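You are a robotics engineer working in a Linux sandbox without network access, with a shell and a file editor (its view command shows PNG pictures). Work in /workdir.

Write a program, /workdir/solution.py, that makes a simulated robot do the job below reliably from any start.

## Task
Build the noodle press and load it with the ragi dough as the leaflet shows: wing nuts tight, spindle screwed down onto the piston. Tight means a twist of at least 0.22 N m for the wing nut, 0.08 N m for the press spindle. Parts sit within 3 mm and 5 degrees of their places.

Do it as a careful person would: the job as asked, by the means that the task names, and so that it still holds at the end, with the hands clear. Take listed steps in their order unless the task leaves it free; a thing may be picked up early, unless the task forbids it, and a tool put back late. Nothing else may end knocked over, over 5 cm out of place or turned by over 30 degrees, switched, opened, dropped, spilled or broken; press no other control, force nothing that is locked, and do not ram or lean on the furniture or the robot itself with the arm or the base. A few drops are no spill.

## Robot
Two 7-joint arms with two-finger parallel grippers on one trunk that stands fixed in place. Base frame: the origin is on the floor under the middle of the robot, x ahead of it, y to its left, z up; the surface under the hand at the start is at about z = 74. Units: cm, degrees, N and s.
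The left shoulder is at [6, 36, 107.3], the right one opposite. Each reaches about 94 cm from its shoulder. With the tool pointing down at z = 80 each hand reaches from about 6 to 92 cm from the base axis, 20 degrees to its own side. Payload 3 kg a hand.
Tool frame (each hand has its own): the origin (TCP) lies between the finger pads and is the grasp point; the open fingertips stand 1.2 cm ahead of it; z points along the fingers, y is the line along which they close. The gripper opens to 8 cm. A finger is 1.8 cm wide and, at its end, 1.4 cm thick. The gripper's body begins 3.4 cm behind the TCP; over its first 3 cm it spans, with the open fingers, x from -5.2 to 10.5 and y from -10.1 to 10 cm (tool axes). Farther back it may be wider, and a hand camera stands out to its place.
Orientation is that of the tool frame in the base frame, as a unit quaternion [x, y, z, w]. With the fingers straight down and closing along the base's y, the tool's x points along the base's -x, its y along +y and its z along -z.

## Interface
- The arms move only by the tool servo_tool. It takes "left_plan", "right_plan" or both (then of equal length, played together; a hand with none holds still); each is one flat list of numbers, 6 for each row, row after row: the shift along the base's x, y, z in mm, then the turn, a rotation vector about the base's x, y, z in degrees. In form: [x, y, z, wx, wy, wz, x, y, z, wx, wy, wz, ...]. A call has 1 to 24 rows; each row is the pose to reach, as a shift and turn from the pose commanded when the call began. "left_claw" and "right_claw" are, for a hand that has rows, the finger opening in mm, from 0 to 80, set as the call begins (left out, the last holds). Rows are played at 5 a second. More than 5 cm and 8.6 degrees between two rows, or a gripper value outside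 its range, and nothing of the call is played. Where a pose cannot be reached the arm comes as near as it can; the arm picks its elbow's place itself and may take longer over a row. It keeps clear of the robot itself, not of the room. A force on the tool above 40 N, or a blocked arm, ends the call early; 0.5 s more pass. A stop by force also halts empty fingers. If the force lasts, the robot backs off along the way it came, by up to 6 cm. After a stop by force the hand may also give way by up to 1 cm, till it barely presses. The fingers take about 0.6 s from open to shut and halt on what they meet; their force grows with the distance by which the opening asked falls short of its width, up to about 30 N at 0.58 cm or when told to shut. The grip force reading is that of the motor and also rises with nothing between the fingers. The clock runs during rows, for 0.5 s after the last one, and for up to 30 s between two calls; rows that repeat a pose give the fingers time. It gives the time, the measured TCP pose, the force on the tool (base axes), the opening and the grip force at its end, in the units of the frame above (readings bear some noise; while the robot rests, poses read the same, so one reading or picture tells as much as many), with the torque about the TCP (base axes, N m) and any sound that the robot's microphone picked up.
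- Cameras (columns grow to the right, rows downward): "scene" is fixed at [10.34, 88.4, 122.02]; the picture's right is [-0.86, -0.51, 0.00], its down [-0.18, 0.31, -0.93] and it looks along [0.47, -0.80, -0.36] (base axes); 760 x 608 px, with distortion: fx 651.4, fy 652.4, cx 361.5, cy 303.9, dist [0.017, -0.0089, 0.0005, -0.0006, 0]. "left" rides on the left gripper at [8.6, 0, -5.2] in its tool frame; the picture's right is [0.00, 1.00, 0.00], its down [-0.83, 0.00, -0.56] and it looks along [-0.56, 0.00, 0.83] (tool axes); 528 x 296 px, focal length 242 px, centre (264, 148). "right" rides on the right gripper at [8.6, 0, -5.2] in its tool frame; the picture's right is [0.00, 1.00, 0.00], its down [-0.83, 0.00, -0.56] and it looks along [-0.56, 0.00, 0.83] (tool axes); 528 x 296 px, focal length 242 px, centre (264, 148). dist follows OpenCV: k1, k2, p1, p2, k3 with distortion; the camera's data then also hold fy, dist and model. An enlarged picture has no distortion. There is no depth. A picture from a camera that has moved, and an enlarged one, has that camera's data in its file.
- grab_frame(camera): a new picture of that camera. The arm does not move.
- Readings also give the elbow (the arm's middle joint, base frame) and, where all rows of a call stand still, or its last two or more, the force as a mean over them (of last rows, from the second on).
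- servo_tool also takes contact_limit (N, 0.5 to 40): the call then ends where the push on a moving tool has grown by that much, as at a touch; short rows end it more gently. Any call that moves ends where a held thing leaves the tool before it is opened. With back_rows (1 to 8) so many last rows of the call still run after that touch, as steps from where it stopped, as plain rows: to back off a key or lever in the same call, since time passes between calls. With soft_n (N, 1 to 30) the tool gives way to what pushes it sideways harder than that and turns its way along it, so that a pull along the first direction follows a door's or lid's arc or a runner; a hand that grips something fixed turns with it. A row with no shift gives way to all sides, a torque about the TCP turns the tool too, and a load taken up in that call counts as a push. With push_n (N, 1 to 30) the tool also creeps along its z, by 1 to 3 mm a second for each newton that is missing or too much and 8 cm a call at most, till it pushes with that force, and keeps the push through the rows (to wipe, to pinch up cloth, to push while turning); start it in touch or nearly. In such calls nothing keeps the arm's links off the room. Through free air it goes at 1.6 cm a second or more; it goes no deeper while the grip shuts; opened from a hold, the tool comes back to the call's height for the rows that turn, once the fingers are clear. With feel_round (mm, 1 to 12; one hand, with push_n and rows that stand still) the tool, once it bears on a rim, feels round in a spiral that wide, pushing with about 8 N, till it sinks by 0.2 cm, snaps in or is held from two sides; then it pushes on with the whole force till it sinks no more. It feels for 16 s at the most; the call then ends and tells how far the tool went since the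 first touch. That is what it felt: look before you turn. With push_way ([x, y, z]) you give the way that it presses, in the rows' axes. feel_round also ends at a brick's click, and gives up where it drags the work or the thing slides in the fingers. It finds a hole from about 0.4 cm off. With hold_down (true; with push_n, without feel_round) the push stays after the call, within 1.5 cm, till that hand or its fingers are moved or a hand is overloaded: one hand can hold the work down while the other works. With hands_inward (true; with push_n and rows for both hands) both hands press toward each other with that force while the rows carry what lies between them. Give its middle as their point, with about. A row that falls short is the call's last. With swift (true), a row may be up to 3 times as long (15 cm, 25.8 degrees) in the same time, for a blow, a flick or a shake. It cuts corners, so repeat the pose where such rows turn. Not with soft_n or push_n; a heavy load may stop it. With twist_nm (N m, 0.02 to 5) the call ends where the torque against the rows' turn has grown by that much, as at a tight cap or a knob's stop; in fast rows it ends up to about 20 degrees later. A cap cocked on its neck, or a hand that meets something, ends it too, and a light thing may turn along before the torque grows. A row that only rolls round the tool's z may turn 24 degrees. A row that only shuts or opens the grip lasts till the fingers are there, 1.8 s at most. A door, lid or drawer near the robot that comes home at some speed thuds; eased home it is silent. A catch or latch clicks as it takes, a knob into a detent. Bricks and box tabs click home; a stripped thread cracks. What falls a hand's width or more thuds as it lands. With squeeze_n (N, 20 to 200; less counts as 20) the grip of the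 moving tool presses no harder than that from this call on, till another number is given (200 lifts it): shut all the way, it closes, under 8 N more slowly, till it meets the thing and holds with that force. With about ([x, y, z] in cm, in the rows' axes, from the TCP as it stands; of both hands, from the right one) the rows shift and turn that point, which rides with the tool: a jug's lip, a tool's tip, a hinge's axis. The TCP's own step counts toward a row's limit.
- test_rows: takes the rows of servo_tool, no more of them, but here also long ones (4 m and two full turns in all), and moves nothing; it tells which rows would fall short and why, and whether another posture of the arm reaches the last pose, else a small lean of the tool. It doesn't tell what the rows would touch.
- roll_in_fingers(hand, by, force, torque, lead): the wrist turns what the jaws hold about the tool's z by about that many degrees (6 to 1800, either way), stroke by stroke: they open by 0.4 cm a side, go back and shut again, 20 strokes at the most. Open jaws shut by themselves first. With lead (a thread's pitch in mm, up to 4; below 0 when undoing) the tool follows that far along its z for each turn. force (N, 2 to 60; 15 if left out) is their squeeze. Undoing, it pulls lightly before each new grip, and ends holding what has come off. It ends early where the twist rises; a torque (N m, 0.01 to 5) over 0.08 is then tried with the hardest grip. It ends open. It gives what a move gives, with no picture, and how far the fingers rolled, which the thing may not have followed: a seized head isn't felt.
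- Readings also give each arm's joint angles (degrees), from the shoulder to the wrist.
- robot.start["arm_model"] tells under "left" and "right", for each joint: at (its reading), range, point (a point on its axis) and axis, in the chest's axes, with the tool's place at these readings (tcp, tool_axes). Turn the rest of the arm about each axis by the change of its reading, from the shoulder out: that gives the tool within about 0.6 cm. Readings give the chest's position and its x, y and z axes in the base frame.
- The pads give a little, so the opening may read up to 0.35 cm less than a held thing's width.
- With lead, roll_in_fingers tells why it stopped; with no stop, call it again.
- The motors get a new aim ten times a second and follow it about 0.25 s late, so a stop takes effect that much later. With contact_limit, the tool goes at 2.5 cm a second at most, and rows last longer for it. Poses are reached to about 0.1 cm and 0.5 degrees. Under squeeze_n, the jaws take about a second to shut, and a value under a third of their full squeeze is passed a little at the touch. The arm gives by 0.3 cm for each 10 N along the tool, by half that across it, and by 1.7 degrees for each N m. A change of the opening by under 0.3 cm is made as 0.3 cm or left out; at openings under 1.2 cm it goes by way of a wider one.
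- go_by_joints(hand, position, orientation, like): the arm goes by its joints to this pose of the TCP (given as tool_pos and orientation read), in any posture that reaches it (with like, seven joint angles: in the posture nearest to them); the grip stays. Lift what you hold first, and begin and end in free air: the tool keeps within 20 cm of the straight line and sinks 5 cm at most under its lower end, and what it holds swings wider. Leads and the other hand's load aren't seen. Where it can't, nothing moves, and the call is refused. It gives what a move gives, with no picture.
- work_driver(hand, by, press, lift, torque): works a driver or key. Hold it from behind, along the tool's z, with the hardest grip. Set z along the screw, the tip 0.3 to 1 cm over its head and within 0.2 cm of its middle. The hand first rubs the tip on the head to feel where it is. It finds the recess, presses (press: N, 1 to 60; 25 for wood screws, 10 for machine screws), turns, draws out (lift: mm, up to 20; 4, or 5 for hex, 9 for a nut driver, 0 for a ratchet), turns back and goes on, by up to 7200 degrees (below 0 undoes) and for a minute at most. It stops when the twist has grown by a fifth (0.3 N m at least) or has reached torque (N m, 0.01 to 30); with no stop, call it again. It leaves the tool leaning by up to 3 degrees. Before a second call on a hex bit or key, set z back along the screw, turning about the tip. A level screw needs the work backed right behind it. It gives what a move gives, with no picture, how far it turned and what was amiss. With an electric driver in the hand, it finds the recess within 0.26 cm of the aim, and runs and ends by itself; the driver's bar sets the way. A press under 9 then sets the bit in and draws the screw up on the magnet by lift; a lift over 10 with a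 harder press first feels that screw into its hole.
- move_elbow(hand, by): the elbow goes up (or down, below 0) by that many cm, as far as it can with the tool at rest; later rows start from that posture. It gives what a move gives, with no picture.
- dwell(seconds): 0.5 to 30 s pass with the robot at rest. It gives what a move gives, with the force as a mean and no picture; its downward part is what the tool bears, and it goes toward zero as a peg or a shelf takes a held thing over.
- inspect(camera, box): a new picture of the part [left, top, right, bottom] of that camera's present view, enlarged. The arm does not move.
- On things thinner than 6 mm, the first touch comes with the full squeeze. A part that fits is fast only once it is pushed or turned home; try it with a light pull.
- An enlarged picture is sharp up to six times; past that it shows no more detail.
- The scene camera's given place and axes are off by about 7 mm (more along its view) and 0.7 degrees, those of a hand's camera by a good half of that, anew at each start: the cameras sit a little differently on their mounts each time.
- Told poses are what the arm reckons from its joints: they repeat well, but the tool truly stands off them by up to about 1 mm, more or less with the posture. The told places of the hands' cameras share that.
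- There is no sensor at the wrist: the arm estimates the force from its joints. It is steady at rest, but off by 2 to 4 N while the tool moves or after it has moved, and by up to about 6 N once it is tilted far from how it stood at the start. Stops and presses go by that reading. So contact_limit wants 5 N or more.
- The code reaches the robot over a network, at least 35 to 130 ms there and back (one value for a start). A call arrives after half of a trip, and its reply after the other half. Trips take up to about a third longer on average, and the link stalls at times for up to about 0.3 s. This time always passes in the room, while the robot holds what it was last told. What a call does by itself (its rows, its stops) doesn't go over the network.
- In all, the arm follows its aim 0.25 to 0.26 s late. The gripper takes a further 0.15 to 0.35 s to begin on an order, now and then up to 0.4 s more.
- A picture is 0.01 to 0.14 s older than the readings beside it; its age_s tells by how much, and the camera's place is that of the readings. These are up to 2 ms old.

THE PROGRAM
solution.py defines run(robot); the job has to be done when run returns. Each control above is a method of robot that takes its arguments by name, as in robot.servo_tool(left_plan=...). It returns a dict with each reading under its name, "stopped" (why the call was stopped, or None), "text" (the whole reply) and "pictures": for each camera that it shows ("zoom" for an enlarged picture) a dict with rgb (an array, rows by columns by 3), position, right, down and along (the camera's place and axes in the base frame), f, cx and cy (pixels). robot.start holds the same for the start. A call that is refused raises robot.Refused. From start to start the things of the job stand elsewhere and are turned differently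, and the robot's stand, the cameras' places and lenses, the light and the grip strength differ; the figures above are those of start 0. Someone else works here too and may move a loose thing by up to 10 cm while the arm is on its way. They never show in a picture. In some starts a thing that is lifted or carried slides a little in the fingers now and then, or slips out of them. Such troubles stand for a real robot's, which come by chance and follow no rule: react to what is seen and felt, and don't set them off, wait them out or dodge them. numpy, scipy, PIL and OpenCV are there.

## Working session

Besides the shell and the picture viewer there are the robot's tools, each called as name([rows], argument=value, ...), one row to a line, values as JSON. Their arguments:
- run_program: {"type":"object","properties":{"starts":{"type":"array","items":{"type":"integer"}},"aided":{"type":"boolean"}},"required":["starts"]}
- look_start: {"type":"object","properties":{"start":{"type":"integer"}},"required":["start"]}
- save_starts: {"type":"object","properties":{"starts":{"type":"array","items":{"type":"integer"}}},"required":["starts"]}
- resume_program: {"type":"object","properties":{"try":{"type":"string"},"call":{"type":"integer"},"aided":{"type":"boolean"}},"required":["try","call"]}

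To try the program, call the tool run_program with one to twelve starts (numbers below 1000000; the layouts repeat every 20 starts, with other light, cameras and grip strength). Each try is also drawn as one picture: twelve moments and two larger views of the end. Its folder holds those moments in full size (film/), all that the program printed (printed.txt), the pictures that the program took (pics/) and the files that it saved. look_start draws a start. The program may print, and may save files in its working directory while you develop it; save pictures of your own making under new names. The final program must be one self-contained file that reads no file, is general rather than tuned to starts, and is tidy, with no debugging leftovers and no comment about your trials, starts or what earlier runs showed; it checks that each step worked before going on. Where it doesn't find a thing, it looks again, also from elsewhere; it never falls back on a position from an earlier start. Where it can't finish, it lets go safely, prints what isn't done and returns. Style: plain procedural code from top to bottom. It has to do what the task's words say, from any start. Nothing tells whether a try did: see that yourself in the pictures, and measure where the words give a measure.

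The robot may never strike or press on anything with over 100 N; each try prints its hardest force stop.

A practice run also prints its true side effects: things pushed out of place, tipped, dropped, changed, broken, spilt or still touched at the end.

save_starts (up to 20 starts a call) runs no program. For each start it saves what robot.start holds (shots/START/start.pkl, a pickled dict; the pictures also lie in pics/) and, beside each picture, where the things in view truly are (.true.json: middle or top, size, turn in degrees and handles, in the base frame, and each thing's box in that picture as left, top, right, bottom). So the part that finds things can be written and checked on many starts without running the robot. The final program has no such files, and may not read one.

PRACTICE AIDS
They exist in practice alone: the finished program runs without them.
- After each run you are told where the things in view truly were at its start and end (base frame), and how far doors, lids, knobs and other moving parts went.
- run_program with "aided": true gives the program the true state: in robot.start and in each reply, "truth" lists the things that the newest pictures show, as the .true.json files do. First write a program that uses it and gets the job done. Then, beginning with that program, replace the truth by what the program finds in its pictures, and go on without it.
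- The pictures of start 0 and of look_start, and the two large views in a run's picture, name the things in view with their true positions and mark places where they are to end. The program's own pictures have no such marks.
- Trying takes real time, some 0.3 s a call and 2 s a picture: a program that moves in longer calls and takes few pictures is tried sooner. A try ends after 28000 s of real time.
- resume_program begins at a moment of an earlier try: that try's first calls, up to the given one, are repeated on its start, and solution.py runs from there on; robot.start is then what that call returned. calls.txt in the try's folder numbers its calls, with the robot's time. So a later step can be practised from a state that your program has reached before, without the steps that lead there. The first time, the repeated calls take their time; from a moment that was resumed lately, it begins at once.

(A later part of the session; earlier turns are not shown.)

```bash
cd /workdir && cat src/a_head.py src/e_move.py src/g_grip.py
```

```text
"""Builds the noodle press and loads it with the dough, in the order of the leaflet.

Lengths are in cm and angles in degrees. A pose is a 4 x 4 matrix in the robot's base frame.
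Parts are found by fitting the edges of their known shapes to the hand cameras' pictures.
"""
from itertools import chain, product

import cv2
import numpy as np
from scipy.ndimage import grey_erosion, maximum_filter1d, uniform_filter1d
from scipy.spatial import ConvexHull, cKDTree
from scipy.spatial.transform import Rotation

HANDS = ("left", "right")
UP = np.array([0.0, 0, 1])
state = {}


# ---------------------------------------------------------------- poses

def shift(x=0.0, y=0.0, z=0.0):
    pose = np.eye(4)
    pose[:3, 3] = x, y, z
    return pose


def turn(x=0.0, y=0.0, z=0.0):
    pose = np.eye(4)
    pose[:3, :3] = cv2.Rodrigues(np.radians([x, y, z]).astype(float))[0]
    return pose


def inverse(pose):
    return np.linalg.inv(pose)


def apply(pose, points):
    return np.asarray(points, float) @ pose[:3, :3].T + pose[:3, 3]


def rotation_vector(pose):
    return Rotation.from_matrix(pose[:3, :3]).as_rotvec(degrees=True)


def unit(vectors):
    return vectors / (np.linalg.norm(vectors, axis=-1, keepdims=True) + 1e-12)


def first(items):
    return items[0]


def heading(vector):
    return float(np.degrees(np.arctan2(vector[1], vector[0])))


def wrap(angle, period=360.0):
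    return (angle + period / 2) % period - period / 2


def distance(a, b):
    """The level distance between the origins of two poses."""
    return float(np.linalg.norm(a[:2, 3] - b[:2, 3]))


def lean(pose):
    """The angle between a pose's z axis and the vertical."""
    return float(np.degrees(np.arccos(np.clip(abs(pose[2, 2]), 0, 1))))


def aligned(pose, axis):
    """The pose, turned about its origin the shortest way until its z axis, or the opposite, is this one."""
    axis = axis * np.sign(pose[:3, 2] @ axis)
    across = np.cross(pose[:3, 2], axis)
    angle = np.degrees(np.arcsin(min(1.0, np.linalg.norm(across))))
    return shift(*pose[:3, 3]) @ turn(*unit(across) * angle) @ shift(*-pose[:3, 3]) @ pose


def pointing_down(place, yaw, tilt=0.0):
    """A tool pose. The camera looks along the yaw; a positive tilt raises it."""
    return shift(*place) @ turn(z=yaw) @ turn(y=tilt) @ np.diag([-1.0, 1, -1, 1])


# ---------------------------------------------------------------- moving and looking

SHOULDERS = {"left": np.array([6, 36, 107.3]), "right": np.array([6, -36, 107.3])}
SIDE = {"left": 1, "right": -1}
CAMERA = shift(8.6, 0, -5.2) @ turn(y=-34.26) @ turn(z=90)
TRAVEL = 22.0


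def command(name, **arguments):
    reply = getattr(state["robot"], name)(**arguments)
    state["reading"] = {**state["reading"], **reply}
    return reply


def tool(hand):
    pose = shift(*state["reading"][hand + "_tool_pos"])
    pose[:3, :3] = Rotation.from_quat(state["reading"][hand + "_orientation"]).as_matrix()
    return pose


def gap(hand):
    return state["reading"][hand + "_finger_gap"]


def force(hand):
    return np.array(state["reading"][hand + "_ft_force"])


def differs(a, b, length, angle):
    return np.linalg.norm(a[:3, 3] - b[:3, 3]) > length or np.linalg.norm(rotation_vector(inverse(a) @ b)) > angle


def aim(hand):
    """The pose that the arm was last sent to, from which rows count."""
    sent = state["aim"].get(hand)
    return tool(hand) if sent is None or differs(sent, tool(hand), 0.5, 2.5) else sent


def nearest_on(poses, pose):
    """The pose on the way through some poses that comes nearest to a given one."""
    way = [shift(*(b - a)[:3, 3] * t) @ a @ turn(*rotation_vector(inverse(a) @ b) * t)
           for a, b in zip(poses, poses[1:]) for t in np.linspace(0, 1, 21)]
    return min(way, key=lambda other: np.linalg.norm((other - pose)[:3] * [10, 10, 10, 1]))


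def plan_of(hand, poses):
    start = aim(hand)
    rows = [np.r_[10 * (pose[:3, 3] - start[:3, 3]), rotation_vector(pose @ inverse(start))] for pose in poses]
    return {hand + "_plan": [round(float(value), 3) for value in np.ravel(rows)]}


def play(hand, poses, opening=None, **options):
    """Sends a hand through poses in one call. Gives why it was stopped, or None."""
    start = aim(hand)
    if opening is not None:
        options[hand + "_claw"] = float(np.clip(10 * opening, 0, 80))
    stopped = command("servo_tool", **plan_of(hand, poses), **options).get("stopped")
    state["aim"][hand] = nearest_on([start, *poses], tool(hand)) if stopped else poses[-1]
    if stopped and "row's line" not in stopped:
        state["aim"][hand] = None
    return stopped


def wrist_turn(hand, pose):
    """How far the last joint stands from the middle of its range, roughly, with the tool at this pose."""
    return wrap(heading(pose[:3, 1]) - 90 - heading(pose[:3, 3] - SHOULDERS[hand]) + 45 * SIDE[hand])


def path(hand, start, end, step=4.0, angle=7.5, least=1):
    """Poses along a straight line, turning the way round that the wrist allows."""
    swing = heading(end[:3, 3] - SHOULDERS[hand]) - heading(start[:3, 3] - SHOULDERS[hand])
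    yaw = wrist_turn(hand, end) - wrist_turn(hand, start) + swing
    rest = rotation_vector(inverse(start) @ turn(z=-yaw) @ end)
    offset = end[:3, 3] - start[:3, 3]
    count = int(np.ceil(max(least, np.linalg.norm(offset) / step, np.hypot(yaw, np.linalg.norm(rest)) / angle)))
    spin = shift(*-start[:3, 3]) @ start
    return [shift(*(start[:3, 3] + offset * t)) @ turn(z=yaw * t) @ spin @ turn(*(rest * t))
            for t in np.arange(1, count + 1) / count]


def path_through(hand, targets, step, angle=7.5):
    poses = [aim(hand)]
    for target in targets:
        poses += path(hand, poses[-1], target, step, angle)
    return poses[1:]


def move(hand, *targets, step=4.0, opening=None, **options):
    """Moves a hand along straight lines through the targets. Gives why it was stopped, or None."""
    poses = path_through(hand, [*targets, targets[-1]], step)
    for begin in range(0, len(poses), 22):
        rows = poses[begin:begin + 22]
        if differs(aim(hand), rows[0], 4.8, 8.4):
            rows[:1] = path(hand, aim(hand), rows[0], step=4.5, angle=8.2)
        stopped = play(hand, rows, opening, **options) if len(rows) <= 24 else "out of reach"
        if stopped:
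            return stopped
    return "out of reach" if differs(tool(hand), targets[-1], 0.8, 4) else None


def raised(pose, height):
    """The pose, moved straight up to at least this height over the table."""
    return shift(z=max(0.0, state["table"] + height - pose[2, 3])) @ pose


def clear_height(pose, points, margin, floor):
    """The height over the table at which the tool has these points of its own clear above all that is near them."""
    cloud, points = state["cloud"], apply(pose, points)
    middle = (points.min(0) + points.max(0))[:2] / 2
    near = np.linalg.norm(cloud[:, :2] - middle, axis=1) < np.linalg.norm(points[:, :2] - middle, axis=1).max() + margin
    return (cloud[near, 2] - state["table"] + 1.7).max(initial=floor) + pose[2, 3] - points[:, 2].min()


def outside(places):
    """How far level places lie outside the part of the table on which things were seen."""
    return (places @ state["room"][:, :2].T + state["room"][:, 2]).max(-1)


def way_round(hand, start, end, radius):
    """Level places from one pose to another that keep a load of this radius over bare table where they can."""
    ends = np.array([start[:2, 3], end[:2, 3]])
    low, high = ends.min(0) - 26, ends.max(0) + 26
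    grid = np.stack(np.meshgrid(*(np.arange(a, b + 2, 2.0) for a, b in zip(low, high)), indexing="ij"), -1)
    reach = np.linalg.norm(grid - SHOULDERS[hand][:2], axis=2)
    toll = (np.clip(radius + 3 - cKDTree(state["cloud"][:, :2]).query(grid)[0], 0, 4)
            + 3 * np.clip(radius + 12 - np.linalg.norm(grid - the("base")["pose"][:2, 3], axis=2), 0, None)
            + 5 * np.maximum(0, outside(grid) + 1)
            + 20 * np.maximum(0, np.maximum(29 - reach, reach - 73)))
    cell, goal = (tuple(np.round((point - low) / 2).astype(int)) for point in ends)
    steps = 2 * np.hypot(*np.mgrid[-1:2, -1:2])
    total = np.full(toll.shape, np.inf)
    total[goal] = 0
    for _ in range(2 * sum(toll.shape)):
        total = np.minimum(total, grey_erosion(total, structure=-steps, mode="constant", cval=np.inf) + toll)
    total, places = np.pad(total, 1, constant_values=np.inf), [ends[0]]
    while cell != goal:
        around = total[cell[0]:cell[0] + 3, cell[1]:cell[1] + 3] + np.where(steps, steps, np.inf)
        cell = tuple(np.add(cell, np.unravel_index(around.argmin(), (3, 3))) - 1)
        places.append(grid[cell])
    return uniform_filter1d(np.array([*places, ends[1]]), 3, axis=0, mode="nearest")


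def take_over(hand):
    """Makes this the working hand, with the other one out of its way."""
    if state["working"] != hand:
        park(HANDS[hand == "left"])
        state["working"] = hand


def travel(hand, target, opening=None, load=None):
    """Goes up, across and down to a pose. A load is carried low and round other things. Gives why it stopped, or None."""
    take_over(hand)
    state["cloud"] = cloud_of([thing for thing in state["things"] if thing is not state["held"]])
    start, tips = aim(hand), np.vstack([solid["corners"] for solid in fingers(gap(hand))])
    poses = [start, *path(hand, start, target)]
    if load is not None:
        places = way_round(hand, start, target, np.linalg.norm(apply(start, load)[:, :2] - start[:2, 3], axis=1).max())
        poses = [start, *path(hand, start, target, least=len(places))]
        along = [np.interp(np.linspace(0, 1, len(poses)), np.linspace(0, 1, len(places)), line) for line in places.T]
        poses = [shift(*(place - pose[:2, 3])) @ pose for place, pose in zip(np.transpose(along), poses)]
    below, floor = (tips, 9.5) if load is None else (np.vstack([tips, load]), 2.6)
    heights = [max(clear_height(pose, below, 2, floor), clear_height(pose, HAND_CORNERS, 1 + lean(pose) / 5, floor))
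               for pose in poses] if state["things"] else [TRAVEL + 8] * len(poses)
    heights = maximum_filter1d(heights, 3 if load is not None else 2 * len(poses))
    poses = [shift(z=state["table"] + height - pose[2, 3]) @ pose if load is not None else raised(pose, height)
             for pose, height in zip(poses, heights)]
    stopped = move(hand, *poses, step=4.2 if load is None else 3.0, opening=opening)
    if not stopped and state["reading"][hand + "_elbow"][2] < arm_joints(hand, aim(hand))[1][2] - 2:
        trace('elbow',state["reading"][hand + "_elbow"],arm_joints(hand, aim(hand))[1]) #D
        command("move_elbow", hand=hand, by=15)
    return move(hand, target, step=3.0) if stopped in (None, "out of reach") else stopped


def park(hand):
    move(hand, raised(aim(hand), TRAVEL + 8), pointing_down((28, 60 * SIDE[hand], state["table"] + 40), 20 * SIDE[hand]))


def set_fingers(hand, opening, **options):
    return play(hand, [aim(hand)] * 3, opening, **options)


def photograph(hand, point=None, size=None):
    """A picture from a hand's camera: all of its view, or enlarged to this size round a point."""
    if point is None:
        raw = command("grab_frame", camera=hand)["pictures"][hand]
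    else:
        lens = state["lens"][hand]
        local = apply(inverse(tool(hand) @ CAMERA @ state["mount"][hand]), point)
        whole = np.array(lens["rgb"].shape[1::-1])
        half = whole / 2 * np.clip(size * lens["f"] / max(local[2], 1) / whole[1], 1 / 6, 1)
        middle = np.clip([lens["cx"], lens["cy"]] + lens["f"] * local[:2] / max(local[2], 1), half, whole - half)
        corners = [int(round(value)) for value in (*(middle - half), *(middle + half))]
        raw = command("inspect", camera=hand, box=corners)["pictures"]["zoom"]
    picture = prepared(raw, hand)
    picture["blockers"] = [({"solids": fingers(gap(hand), 0.15), "middle": np.zeros(3), "radius": 9}, tool(hand))]
    return picture


def viewpoint(point, away, yaw, slant):
    """The tool pose from which its camera looks at a point from this far away, slanted from the vertical."""
    pose = pointing_down((0, 0, 0), yaw, 34.26 - slant) @ CAMERA
    return shift(*(np.asarray(point) - pose[:3, 3] - away * pose[:3, 2])) @ pose @ inverse(CAMERA)


# ---------------------------------------------------------------- keeping clear

def arm_joints(hand, pose):
    """Where the wrist and the elbow will be, roughly, with the tool at this pose."""
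    shoulder, back = SHOULDERS[hand], pose[:3, 3] - 20.7 * pose[:3, 2]
    wrist = back
    for _ in range(2):
        line = wrist - shoulder
        length = np.linalg.norm(line)
        along = (length ** 2 + 32.7 ** 2 - 39.3 ** 2) / (2 * length)
        elbow = shoulder + along * unit(line) + np.sqrt(max(0, 32.7 ** 2 - along ** 2)) * unit(np.cross(line, np.cross([0, 0, 1], line)))
        wrist = back + 8.8 * unit(np.cross(pose[:3, 2], np.cross(elbow - back, pose[:3, 2])))
    return wrist, elbow


def spare_reach(hand, pose):
    return 72 - np.linalg.norm(arm_joints(hand, pose)[0] - SHOULDERS[hand])


def reachable(hand, pose, margin=2.0):
    if any(hand == other and not differs(pose, far, 3, 25) for other, far in state["beyond"]):
        return False
    return margin < spare_reach(hand, pose) < 51 and abs(wrist_turn(hand, pose)) < 140


def confirmed(hand, *poses):
    """Asks the robot whether a hand gets to these poses in turn, from above. One that it doesn't is remembered."""
    take_over(hand)
    targets = [raised(aim(hand), 12)]
    for pose in poses:
        targets += [raised(pose, 12), pose, raised(pose, 12)]
        if "fall short" in command("test_rows", **plan_of(hand, path_through(hand, targets, 200, 90)))["text"]:
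            state["beyond"].append((hand, pose))
            return False
    return True


def gap_to_line(points, a, b):
    part = np.clip((points - a) @ (b - a) / ((b - a) @ (b - a) + 1e-9), 0, 1)
    return np.linalg.norm(points - a - part[:, None] * (b - a), axis=1)


def cloud_of(things):
    return np.vstack([np.zeros((0, 3)), *(apply(thing["pose"], CLOUDS[thing["kind"]]) for thing in things)])


def clearance(hand, pose, solids, cloud):
    """The least distance, up to 2 cm, of a hand and forearm from the table and from a cloud of points.

    It counts the way straight down to the pose as well. The fingers may come close to the table.
    """
    least = min(2.0, *(apply(pose, solid["corners"])[:, 2].min() - state["table"] + 0.3 for solid in HAND_BODY))
    wrist, elbow = arm_joints(hand, pose)
    bulge = wrist - 8.5 * SIDE[hand] * unit(np.cross(pose[:3, 2], elbow - wrist))
    least = min(least, min(wrist[2], bulge[2]) - 7 - state["table"])
    if least < 0.15:
        return float(least)
    high = cloud[cloud[:, 2] > min(wrist[2], bulge[2]) - 12]
    head = pose[:3, 3] - 24 * pose[:3, 2]
    for ends in ((wrist, bulge), (wrist, head), (wrist, elbow), (bulge, elbow)) if len(high) else ():
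        least = min(least, gap_to_line(high, *ends).min() - 5.5 - lean(pose) / 15)
    near = cloud[np.linalg.norm(cloud[:, :2] - (pose[:3, 3] - 8 * pose[:3, 2])[:2], axis=1) < 14 + 0.2 * lean(pose)]
    for rise in (0, 1.5, 3, 5, 8):
        local = apply(inverse(shift(z=rise) @ pose), near[near[:, 2] > pose[2, 3] + rise - 4])
        for solid in solids:
            inside = ((local > solid["corners"].min(0) - least) & (local < solid["corners"].max(0) + least)).all(1)
            if inside.any():
                least = min(least, gap_to(solid, local[inside]).min())
        if least < 0:
            break
    return float(least)


# ---------------------------------------------------------------- choosing grips

# For parts gripped from above across their axis: the height of the grip and their width there.
ACROSS = {"leg": (5.0, 2.3), "sleeve": (5.5, 1.8), "barrel": (5.6, 5.46), "die": (1.6, 4.72), "dough": (2.7, 3.84),
          "piston": (3.0, 1.56), "head plate": (2.15, 3.4)}
# For parts that lie on their side: the same, and how far from upright they may be let go.
SIDEWAYS = {"leg": (4.5, 2.3, 0), "sleeve": (5.2, 1.8, 0), "barrel": (4.6, 5.46, 0), "dough": (2.0, 3.84, 10),
            "piston": (2.3, 1.56, 26), "wing nut": (1.55, 4.14, 26), "spindle": (5.3, 1.4, 0)}
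REVERSIBLE = ("leg", "sleeve", "dough")
SYMMETRY = {"cradle": 120, "head plate": 120, "wing nut": 180, "spindle": 180}
PLAY = 1.6


def grips(kind):
    """The tool poses, in a part's own frame, in which it goes into the press, each with the width between the pads."""
    if kind in ACROSS:
        height, width = ACROSS[kind]
        return [(pointing_down((0, 0, height), yaw), width) for yaw in range(0, SYMMETRY.get(kind, 15), 15)]
    if kind == "dish":
        return [(shift(4.78, 0, 2.25) @ turn(y=24) @ pointing_down((0, 0, 0), side), 0.3) for side in (90, -90)]
    if kind == "cradle":
        return [(turn(z=a) @ pointing_down((3.4, 0, 1.3), side), 1.2) for a in (45, 60, 75) for side in (90, -90)]
    if kind == "wing nut":
        return [(pointing_down((0, 0, 1.55), 0), 1.76)]
    return [(pointing_down((0, 0, SPINDLE_BAR + 0.3), 0), 1.96)]


def alike(kind, pose):
    """All the poses in which a part looks as it does in this one."""
    return [pose @ turn(z=a) for a in range(0, 360, SYMMETRY.get(kind, 15))]


def reversed_pose(kind, pose):
    return pose @ shift(z=2 * SHAPES[kind]["middle"][2]) @ turn(x=180)


def stood(pose, short=0.0):
    """The pose, turned the shortest way until its z axis is this far from pointing up."""
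    angle = np.degrees(np.arccos(np.clip(pose[2, 2], -1, 1))) - short
    return shift(*pose[:3, 3]) @ turn(*unit(np.cross(pose[:3, 2], UP)) * angle) @ shift(*-pose[:3, 3]) @ pose


def rested(kind, pose, spot):
    """The pose, shifted to rest on the table with its middle over a spot. An upright spindle rests in its block."""
    corners = apply(pose, np.vstack([solid["corners"] for solid in SHAPES[kind]["solids"]]))
    floor = state["table"] + (SOCKET if kind == "spindle" and lean(pose) < 45 else 0)
    return shift(*(spot - middle_of(kind, pose)[:2]), floor - corners[:, 2].min()) @ pose


def merit(hand, pose, opening, cloud):
    """How good a tool pose is: its clearance, less for a stretched arm or a wrist turned far. Below zero it won't do."""
    if not reachable(hand, pose) or not reachable(hand, raised(pose, TRAVEL), 1):
        return -1.0
    room = clearance(hand, pose, HAND_BODY + fingers(opening), cloud) - 0.15
    ahead = wrap(heading(pose[:3, 1]) - 90 - heading(pose[:3, 3] - SHOULDERS[hand]))
    ease = (1 - abs(ahead) / 720) * np.clip((spare_reach(hand, pose) - 1.5) / 7, 0.05, 1)
    return room if room < 0 else min(room, 1.5) * ease


def best_pose(hand, poses, opening, cloud):
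    return max(((merit(hand, pose, opening, cloud), pose) for pose in poses), key=first, default=(-1.0, None))


def route(thing, seat):
    """The best way to take an upright part straight to its seat: hand, tool poses at both ends and width. Or None."""
    kind, cloud, options = thing["kind"], cloud_of(apart_from(thing)), []
    for hand in HANDS:
        for grip, width in grips(kind):
            near, start = best_pose(hand, [pose @ grip for pose in alike(kind, thing["pose"])], width + PLAY, cloud)
            ends = [shift(z=0.6) @ raised(pose @ grip, LOWEST.get(kind, 0)) for pose in alike(kind, seat)]
            far, end = best_pose(hand, ends, width + 1, cloud) if near > 0 else (-1, None)
            options.append((min(near, far) * (near + far + 4), hand, start, end, width))
    best = max(options, key=first)
    return best[1:] if best[0] > 0 else None


def finger_height(pose, opening):
    return min(apply(pose, solid["corners"])[:, 2].min() for solid in fingers(opening)) - state["table"]


def side_grips(kind, pose):
    """Grips on a part that lies or leans: a cost, the tool pose, the width, and the part with its upper end named."""
    height, width, _ = SIDEWAYS[kind]
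    length = 2 * SHAPES[kind]["middle"][2]
    ends = [pose, reversed_pose(kind, pose)] if kind in REVERSIBLE else [pose]
    pinches = [(abs(roll) / 30, end, height, yaw, roll, width)
               for end in ends for yaw in (0, 180) for roll in ((0,) if kind == "wing nut" else (0, 18, -18))]
    if length < 8 - PLAY and kind != "dough":
        pinches += [(0.5 + abs(skew) / 50, pose, length / 2, yaw + skew, 0, length + abs(skew) / 40)
                    for yaw in (90, -90) for skew in (0, 14, -14, 28, -28) if abs(skew) * length < 100]
    for cost, end, level, yaw, roll, span in pinches:
        over = pointing_down(apply(end, [0, 0, level]), heading(end[:3, 2]) + yaw) @ turn(x=roll)
        for tilt, back in product((0, -13, 13, -23, 23, -37, 37, -46, 46), (0.3, 0.7)):
            start = over @ turn(y=tilt) @ shift(z=-back)
            lift = max(0.0, 0.15 - finger_height(start, span + PLAY))
            if lift + back < 0.95:
                yield cost + abs(tilt) / 500 + (back - 0.3) / 2, shift(z=lift) @ start, span, end


def holds(thing):
    """Ways to take a part and set it down again: a cost, the tool pose, the width, and how the part is let go."""
    kind, pose = thing["kind"], thing["pose"]
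    if pose[2, 2] > 0.8:
        return [(abs(tilt) / 40, shift(z=abs(tilt) / 90) @ same @ grip @ turn(y=tilt), width, 0, pose)
                for grip, width in grips(kind) for same in alike(kind, pose) for tilt in (0, -14, 14, -26, 26, 40)]
    if kind not in SIDEWAYS:
        return []
    return [(cost + (2 if short == 90 else short / 100), start, width, short, end)
            for cost, start, width, end in side_grips(kind, pose)
            for short in (0, 10, 18, 26, 90) if short == 90 or short <= SIDEWAYS[kind][2] and width == SIDEWAYS[kind][1]]


def free_spots(thing, cloud):
    """Places among the things on the table, the roomiest first, where both hands reach if they can."""
    spots = np.array(list(product(np.arange(*WORK_AREA[:2], 1.5), np.arange(*WORK_AREA[2:], 1.5))))
    spots = spots[outside(spots) < 0]
    room = cKDTree(cloud[:, :2]).query(spots)[0] - SHAPES[thing["kind"]]["radius"]
    far = np.max([np.linalg.norm(spots - SHOULDERS[hand][:2], axis=1) for hand in HANDS], axis=0)
    chosen = []
    for i in np.argsort(0.25 * np.maximum(far, 70) - np.minimum(room, 9)):
        if room[i] > 1.5 and all(np.linalg.norm(spots[i] - spot) > 5 for spot in chosen):
            chosen.append(spots[i])
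    return chosen[:25]


def resting_place(hand, thing, grip, lie, width, seat=None):
    """The tool pose that sets a part down, tilted as it is in lie, where it can be taken on to its seat. Or None."""
    kind, around = thing["kind"], cloud_of(others_than(thing))
    upright = lean(lie) < 45
    for spot in [the("block")["pose"][:2, 3]] if kind == "spindle" and upright else free_spots(thing, around):
        parts = [rested(kind, turn(z=yaw) @ lie, spot) for yaw in range(0, 360, 20)]
        parts = [part for part in parts if upright or abs(wrap(heading(part[:3, 2]) - 180)) < 30]
        good, end = best_pose(hand, [part @ inverse(grip) for part in parts], width + PLAY, around)
        if good > 0.05 and (seat is None or not upright or route({**thing, "pose": stood(end @ grip)}, seat)):
            return end
    return None


def fits_table(kind, grip, lie, width):
    """Whether a hand stays off the table, and off the part itself, when it sets down a part that is tilted so."""
    end = rested(kind, lie, np.zeros(2)) @ inverse(grip)
    return (apply(end, HAND_CORNERS)[:, 2].min() > state["table"] and finger_height(end, width) > 0.02
            and apply(end, [0, 0, -20.7])[2] > state["table"] + 8
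            and gap_to(HAND_BODY[0], apply(grip, CLOUDS[kind])).min() > 0.2)


def relay(thing, seat):
    """A way to set a part down, upright if it can be, where it is easier to take: hand, tool poses and width. Or None."""
    kind, cloud, options = thing["kind"], cloud_of(apart_from(thing)), []
    for cost, start, width, short, part in sorted(holds(thing), key=first):
        if len(options) > 40 or options and cost > min(map(first, options)) + 3:
            break
        grip, lie = inverse(start) @ part, stood(part, short)
        cost += max(0.0, lean(lie @ inverse(grip)) - 55) / 100
        for hand in HANDS if fits_table(kind, grip, lie, width) else ():
            good = merit(hand, start, width + PLAY, cloud)
            if good > 0:
                options.append((cost - min(good, 0.6) + (hand != state["working"]) / 100, hand, start, width, grip, lie))
    for cost, hand, start, width, grip, lie in sorted(options, key=first):
        end = resting_place(hand, thing, grip, lie, width, seat)
        if end is not None:
            trace('relay',kind,hand,'cost %.2f lean %.0f tool %.0f>%.0f width %.1f'%(cost,lean(lie),lean(start),lean(end),width),end[:3,3]) #D
            thing["pose"] = start @ grip
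            return hand, start, end, width
    return None
```

```bash
cd /workdir && cat src/f_survey.py src/d_find.py
```

```text
# ---------------------------------------------------------------- getting to know the table

def survey(offset=0.0):
    """Pictures of the whole table from above, by both hands."""
    pictures = []
    rows = [(30, 0, 35), (37, 14, 29), (41, 25, 29), (42, 37, 29)]
    for hand, ys in (("right", (0, -28)), ("left", (56, 28))):
        for y in ys:
            for x, slant, size in rows:
                eye = np.array([x, y + offset, state["table"] + 47])
                pose = viewpoint(eye, 0, 0, slant)
                travel(hand, pose, opening=8)
                pictures.append(photograph(hand, apply(pose @ CAMERA, [0, 0, 47]), size))
            rows.reverse()
    return pictures


def sight_base(picture, guess, reach, swing):
    """Fits the base to one picture: its disc first, then its rods, turned by up to swing from the guess."""
    starts = [slid([picture], DISC, shift(z=rise) @ guess, reach) for rise in (-1, -0.5, 0, 0.5, 1)]
    pose = max((fit([picture], DISC, start, [1, 1, 1, 0.1, 0.1, 0.01], 0.4) for start in starts), key=share_of)[0]
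    nudges = np.array([(x, y, 0) for x in (-0.12, 0, 0.12) for y in (-0.12, 0, 0.12)])
    turned = [best_shift([picture], POSTS, pose @ turn(z=yaw), nudges, 0.15) for yaw in np.arange(-swing, swing, 1.5)]
    pose = max(turned, key=share_of)[0]
    return max((fit([picture], SHAPES["base"], pose, [1, 1, 1, 0.5, 0.5, 5], reach) for reach in (0.3, 0.7)), key=share_of)


def calibrate_hand(hand, base):
    """Looks at the base from several sides to learn how the hand's camera sits. Gives the base's pose."""
    middle = base[:3, 3] + [0, 0, 8.5]
    ahead = heading(middle - SHOULDERS[hand])
    pictures = []
    for yaw, slant in ((0, 34), (-55, 42), (55, 42), (90, 25), (-90, 25), (0, 8), (0, 50)):
        poses = [viewpoint(middle, away, ahead + yaw, slant) for away in (31, 35, 40)]
        poses = [pose for pose in poses if reachable(hand, pose, 2) and pose[2, 3] > state["table"] + 22]
        if poses:
            travel(hand, poses[0])
            pictures.append(photograph(hand, middle, 25))
    fits = [sight_base(picture, base, 1.8, 60) for picture in pictures]
    for _ in range(2):
        good = [(picture, pose) for picture, (pose, share) in zip(pictures, fits)
                if share > max(0.6, max(map(share_of, fits)) - 0.12)]
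        if not good:
            return None
        base = calibrate(hand, good)
        fits = [fit([picture], SHAPES["base"], base, [0.3, 0.3, 0.3, 0.2, 0.2, 1], 0.3) for picture in pictures]
    trace('calib',hand,len(good),len(pictures),' | '.join(str(np.r_[(inverse(base)@p)[:3,3],q]) for p,q in fits)) #D
    return base


def missing(kind):
    return COUNTS.get(kind, 1) - sum(thing["kind"] == kind for thing in state["things"])


def take_stock(pictures, thorough):
    """Adds to the known things what is still missing and shows in the pictures."""
    for kind in filter(missing, RESTS):
        for share, pose in find(pictures, kind, state["things"], rests=RESTS[kind][:None if thorough else 1])[:missing(kind)]:
            trace(kind,desc(pose),'%.2f'%share) #D
            if share > 0.45:
                state["things"].append({"kind": kind, "pose": pose, "missed": []})
                if kind in HOLDERS:
                    state["things"].append({"kind": HOLDERS[kind], "pose": shift(*pose[:2, 3], state["table"])})


def find_base(pictures):
    """Adds the press base to the known things, and calibrates both hands' cameras on it."""
    seen = [item for picture in pictures for item in candidates(picture, "base", RESTS["base"][0], WORK_AREA)]
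    base = max(seen, key=first, default=(0, None))[1]
    for hand in reversed(HANDS):
        base = None if base is None else calibrate_hand(hand, base)
        if base is not None: trace(hand,'mount',desc(state['mount'][hand]),'base',desc(base)) #D
    if base is not None:
        state["things"].append({"kind": "base", "pose": base, "place": np.eye(4)})


def get_to_know():
    """Finds the things on the table, looking again from elsewhere while some are missing. Says whether all were found."""
    for offset in (0, 12, -12):
        pictures = survey(offset)
        if missing("base"):
            find_base(pictures)
        if not missing("base"):
            take_stock(pictures, thorough=offset != 0)
        if not any(map(missing, RESTS)):
            places = [thing["pose"][:2, 3] for thing in state["things"]]
            state["room"] = ConvexHull(places).equations
            return True
    print("Not found:", ", ".join(filter(missing, RESTS)))
    return False


# ---------------------------------------------------------------- finding things on the table

def lying(radius, length):
    return shift(z=radius) @ turn(y=90) @ shift(z=-length / 2)


# The ways in which each thing can rest: its pose over a point of the table, the height of its
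# plainest edges, and the turn after which it looks the same again (0 if it is round).
RESTS = {
    "leaflet": [(np.eye(4), 0.3, 360)],
    "base": [(np.eye(4), 1.4, 120)],
    "cradle": [(shift(z=1.4), 2.2, 120), (np.eye(4), PLATE, 120)],
    "head plate": [(np.eye(4), PLATE, 120)],
    "dish": [(np.eye(4), 2.37, 0)],
    "spindle": [(shift(z=SOCKET), SPINDLE_BAR + SOCKET, 180), (turn(y=-2) @ lying(0.85, 8.4) @ turn(z=90), 0.9, 360)],
    "barrel": [(np.eye(4), 6.0, 0), (shift(z=3.0) @ turn(y=96) @ shift(z=-3), 3.0, 360)],
    "dough": [(shift(z=0.4), 3.3, 0), (np.eye(4), 2.9, 0), (lying(1.92, 3.1), 1.92, 180)],
    "piston": [(np.eye(4), 0.9, 0), (shift(z=1.92) @ turn(y=125) @ shift(z=-0.92), 1.9, 360)],
    "die": [(np.eye(4), 1.2, 0)],
    "leg": [(np.eye(4), LEG, 0), (lying(1.15, LEG), 1.15, 180)],
    "sleeve": [(np.eye(4), SLEEVE, 0), (lying(0.9, SLEEVE), 0.9, 180)],
    "wing nut": [(lying(0.86, 2.2) @ turn(z=90), 1.0, 360), (np.eye(4), 1.3, 180)],
}
WORK_AREA = (15, 100, -55, 85)
COUNTS = {"leg": 3, "sleeve": 3, "wing nut": 3}
HOLDERS = {"cradle": "pad", "dough": "saucer", "spindle": "block"}
COLOURS = {"leaflet": "pale", "base": "green", "cradle": "brass", "head plate": "brass", "dish": "steel",
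           "spindle": "brown", "barrel": "brass", "dough": "brown", "piston": "brass", "die": "steel",
           "leg": "black", "sleeve": "steel", "wing nut": "steel"}


def colour_of(picture, form, pose):
    """Warmth, greenness and lightness just inside a shape's edges, against the picture as a whole."""
    edges = outline_of(form, apply(inverse(pose), camera(picture)[:3, 3]))
    edges = edges[(edges[:, 6:9] != edges[:, 9:12]).any(1)]
    pixels = project(picture, apply(pose, edges[:, :3] - 0.12 * (edges[:, 6:9] + edges[:, 9:12])))[0]
    pixels = pixels[in_frame(picture, pixels)]
    if len(pixels) < 5:
        return np.zeros(3)
    inside = sample(picture["smooth"], pixels[None])[0]
    around = picture["smooth"][::8, ::8].reshape(-1, 3)
    around = around[np.ptp(around, axis=1) <= max(0.5, np.percentile(np.ptp(around, axis=1), 10))]
    mix = np.array([[1, 0, -1], [-1, 1, 0], [1, 1, 1]]).T / [1 + TINT, 1 + TINT, 3]
    return np.median(inside @ mix, axis=0) - np.median(around @ mix, axis=0)


def has_colour(picture, kind, pose):
    warm, green, light = colour_of(picture, SHAPES[kind], pose)
    return {"green": green > 0.06, "brass": warm > 0.5, "brown": 0.15 < warm < 0.8 and green < -0.08,
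            "black": light < -0.25 and abs(warm) < 0.3, "pale": light > 0.1 and warm < 0.5,
            "steel": warm < 0.4 and abs(green) < 0.15 and light > -0.3}[COLOURS[kind]]


def edge_map(picture, height, area, cell):
    """The edge directions of a picture laid onto a level plane, as doubled angles."""
    xs, ys = np.arange(area[0], area[1], cell), np.arange(area[2], area[3], cell)
    pixels = project(picture, np.stack(np.broadcast_arrays(xs[:, None], ys[None], height), -1))[0]
    flat = cv2.GaussianBlur(sample(picture["smooth"], pixels), (0, 0), 0.8)
    dx, dy = cv2.Sobel(flat, -1, 0, 1) / 8, cv2.Sobel(flat, -1, 1, 0) / 8
    cosine, sine = (dx * dx - dy * dy).sum(2), 2 * (dx * dy).sum(2)
    power = np.hypot(cosine, sine) + 1e-9
    scale = in_frame(picture, pixels) / (power + 0.03 * np.sqrt(power))
    return (cosine * scale).astype(np.float32), (sine * scale).astype(np.float32)


def stencil(form, pose, level, cell):
    """The doubled angles of a shape's edges near one height, as seen from straight above."""
    edges = outline_of(form, apply(inverse(pose), [0, 0, 200.0]))
    points, directions = apply(pose, edges[:, :3]), edges[:, 3:6] @ pose[:3, :3].T
    keep = (np.abs(points[:, 2] - level) < 0.95) & (np.abs(directions[:, 2]) < 0.7)
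    cells = np.round(points[keep, :2] / cell).astype(int)
    angles = 2 * np.arctan2(directions[keep, 0], -directions[keep, 1])
    half = np.abs(cells).max()
    layers = np.zeros((2, 2 * half + 1, 2 * half + 1), np.float32)
    for layer, values in zip(layers, (np.cos(angles), np.sin(angles))):
        np.add.at(layer, tuple((cells + half).T), values / len(cells))
    return layers


def covered_area(picture, height, limits):
    eye = camera(picture)
    size = np.array(picture["rgb"].shape[1::-1])
    rays = np.c_[(np.array([[0, 0], [0, 1], [1, 0], [1, 1]]) * size - picture["centre"]) / picture["f"], np.ones(4)]
    rays = rays @ eye[:3, :3].T
    corners = eye[:3, 3] + rays * ((height - eye[2, 3]) / np.minimum(rays[:, 2], -0.2))[:, None]
    low, high = np.maximum(corners.min(0)[:2], limits[::2]), np.minimum(corners.max(0)[:2], limits[1::2])
    return low[0], high[0], low[1], high[1]


def candidates(picture, kind, rest, limits):
    """Poses at which a thing's plainest edges would explain edges of the picture, with their scores."""
    resting, level, period = rest
    form = SHAPES[kind]
    cell = 0.12 if form["radius"] < 4.5 else 0.2 if form["radius"] < 20 else 0.35
    area = covered_area(picture, state["table"] + level, limits)
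    if min(area[1] - area[0], area[3] - area[2]) < 2:
        return []
    maps = edge_map(picture, state["table"] + level, area, cell)
    yaws = np.arange(0, period, 100 * cell / form["radius"] * 1.8) if period and kind != "base" else [0.0]
    if kind == "leaflet":
        yaws = np.arange(-30, 30.1, 1.5)
    best, best_yaw = np.full(maps[0].shape, -1.0), np.zeros(maps[0].shape)
    for yaw in yaws:
        layers = stencil(form, turn(z=yaw) @ resting, level, cell)
        score = sum(cv2.filter2D(a, -1, b, borderType=cv2.BORDER_CONSTANT) for a, b in zip(maps, layers))
        best_yaw[score > best] = yaw
        best = np.maximum(best, score)
    window = np.ones((2 * int(1.0 / cell) + 1,) * 2, np.uint8)
    peaks = np.argwhere((best >= cv2.dilate(best, window)) & (best > 0.18))
    found = []
    for i, j in sorted(peaks, key=lambda peak: -best[tuple(peak)])[:12]:
        pose = shift(area[0] + i * cell, area[2] + j * cell, state["table"]) @ turn(z=best_yaw[i, j]) @ resting
        if has_colour(picture, kind, pose):
            found.append((float(best[i, j]), pose))
    return found


def showing(pictures, kind, pose):
    """The pictures in which a thing at this pose would show."""
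    if kind == "leaflet":
        return [p for p in pictures if len(visible_edges(p, SHAPES[kind], pose)[0]) > 15]
    return [p for p in pictures if in_frame(p, project(p, middle_of(kind, pose))[0])]


def the(kind):
    return next(thing for thing in state["things"] if thing["kind"] == kind)


def others_than(thing):
    return [other for other in state["things"] if other is not thing]


def apart_from(thing):
    """The other things, leaving out the holder on which this one stands."""
    return [other for other in others_than(thing) if other["kind"] != HOLDERS.get(thing["kind"])
            or distance(other["pose"], thing["pose"]) > 1.5 or lean(thing["pose"]) > 10]


def solids_of(things):
    return [(SHAPES[thing["kind"]], thing["pose"]) for thing in things]


def refined(pictures, kind, pose, others, reach=0.5):
    """Fits a thing that rests on the table. Gives its pose and the share of its edges that were matched."""
    form, blockers = SHAPES[kind], solids_of(others)
    if kind == "leaflet":
        return fit(pictures, form, pose, [2, 2, 0.05, 0.05, 0.5, 5], 2 * reach, pose, blockers)
    frame = shift(*apply(pose, form["middle"])) @ turn(z=heading(pose[:3, 2]))
    if kind == "wing nut" and lean(pose) > 45:
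        return fit(pictures, form, pose, [1, 1, 0.1, 8, 1, 15], reach, frame, blockers)
    if kind == "spindle" and lean(pose) < 45:
        blockers.append((SHAPES["block"], shift(z=-SOCKET) @ pose))
    rise = 0.3 if kind in ("dough", "spindle") else 0.1
    return fit(pictures, form, pose, [1, 1, rise, 0.2, 0.2, 15], reach, frame, blockers)


def overlaps(kind, pose, others):
    """Whether a thing at this pose would stand in the place of another one."""
    points = apply(pose, np.vstack([SHAPES[kind]["edges"][::5, :3], SHAPES[kind]["middle"]]))
    for form, other in solids_of(others):
        local = apply(inverse(other), points)
        if form is SHAPES[kind] and np.linalg.norm(local[-1] - form["middle"]) < 1.2:
            return True
        if np.linalg.norm(local - form["middle"], axis=1).min() < form["radius"]:
            if min(gap_to(solid, local).min() for solid in form["solids"]) < -0.25:
                return True
    return False


def distinct(kind, results):
    kept = []
    for share, pose in sorted(results, key=first, reverse=True):
        if not overlaps(kind, pose, [{"kind": kind, "pose": other} for _, other in kept]):
            kept.append((share, pose))
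    return kept


def find(pictures, kind, others, limits=WORK_AREA, rests=None):
    """Everything in the pictures that could be of this kind, as (share of matched edges, pose), the best first."""
    seen = sorted(((score, number, pose) for number, rest in enumerate(rests or RESTS[kind]) for picture in pictures
                   for score, pose in candidates(picture, kind, rest, limits)), key=first, reverse=True)
    tried, results = [], []
    for _, number, pose in seen:
        if len(tried) >= 6 + 4 * COUNTS.get(kind, 1):
            break
        if any(number == n and distance(pose, p) < 1.0 for n, p in tried) or overlaps(kind, pose, others):
            continue
        views = showing(pictures, kind, pose)
        middle = apply(pose, [SHAPES[kind]["middle"]])
        if all(any(hidden(form, other, camera(p)[:3, 3], middle, 0)[0] for form, other in solids_of(others)) for p in views):
            continue
        tried.append((number, pose))
        if kind == "leaflet":
            pose = best_shift(views, SHAPES[kind], pose, np.arange(-30, 30, 0.4)[:, None] * pose[:3, 1], 0.6)[0]
        pose, share = refined(showing(pictures, kind, pose), kind, pose, others)
        if not overlaps(kind, pose, others):
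            results.append((share, pose))
    return distinct(kind, results)


def find_leaning(pictures, kind, others, limits):
    """Like find, for a part that may lean on something or lie on the press."""
    form, (x, y), results = SHAPES[kind], the("base")["pose"][:2, 3], []
    tilts = [np.eye(4), *(turn(z=a) @ turn(y=b) @ turn(z=-a) for a in range(0, 360, 45) for b in (11, 26))]
    press = max(limits[0], x - 10), min(limits[1], x + 10), max(limits[2], y - 10), min(limits[3], y + 10)
    for height, area in ((1.0, limits), (CRADLE + 2, press), (HEAD + 0.5, press)):
        seen = [(score, picture, level + height, pose) for resting, level, period in RESTS[kind] for picture in pictures
                for score, pose in candidates(picture, kind, (shift(z=height) @ resting, level + height, period), area)]
        for _, picture, level, pose in sorted(seen, key=first, reverse=True)[:10]:
            pivot = shift(*middle_of(kind, pose)[:2], state["table"] + level)
            ray = pivot[:3, 3] - camera(picture)[:3, 3]
            shifts = np.arange(-2.5, 2.6, 0.2)[:, None] * ray / ray[2]
            pose = max((best_shift(pictures, form, pivot @ tilt @ inverse(pivot) @ pose, shifts, 0.2) for tilt in tilts), key=share_of)[0]
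            pose, share = fit(pictures, form, pose, [1, 1, 1, 12, 12, 12], 0.6, shift(*middle_of(kind, pose)), solids_of(others))
            if not overlaps(kind, pose, others) and apply(pose, CLOUDS[kind])[:, 2].min() > state["table"] - 0.3:
                results.append((share, pose))
    return distinct(kind, results)
```

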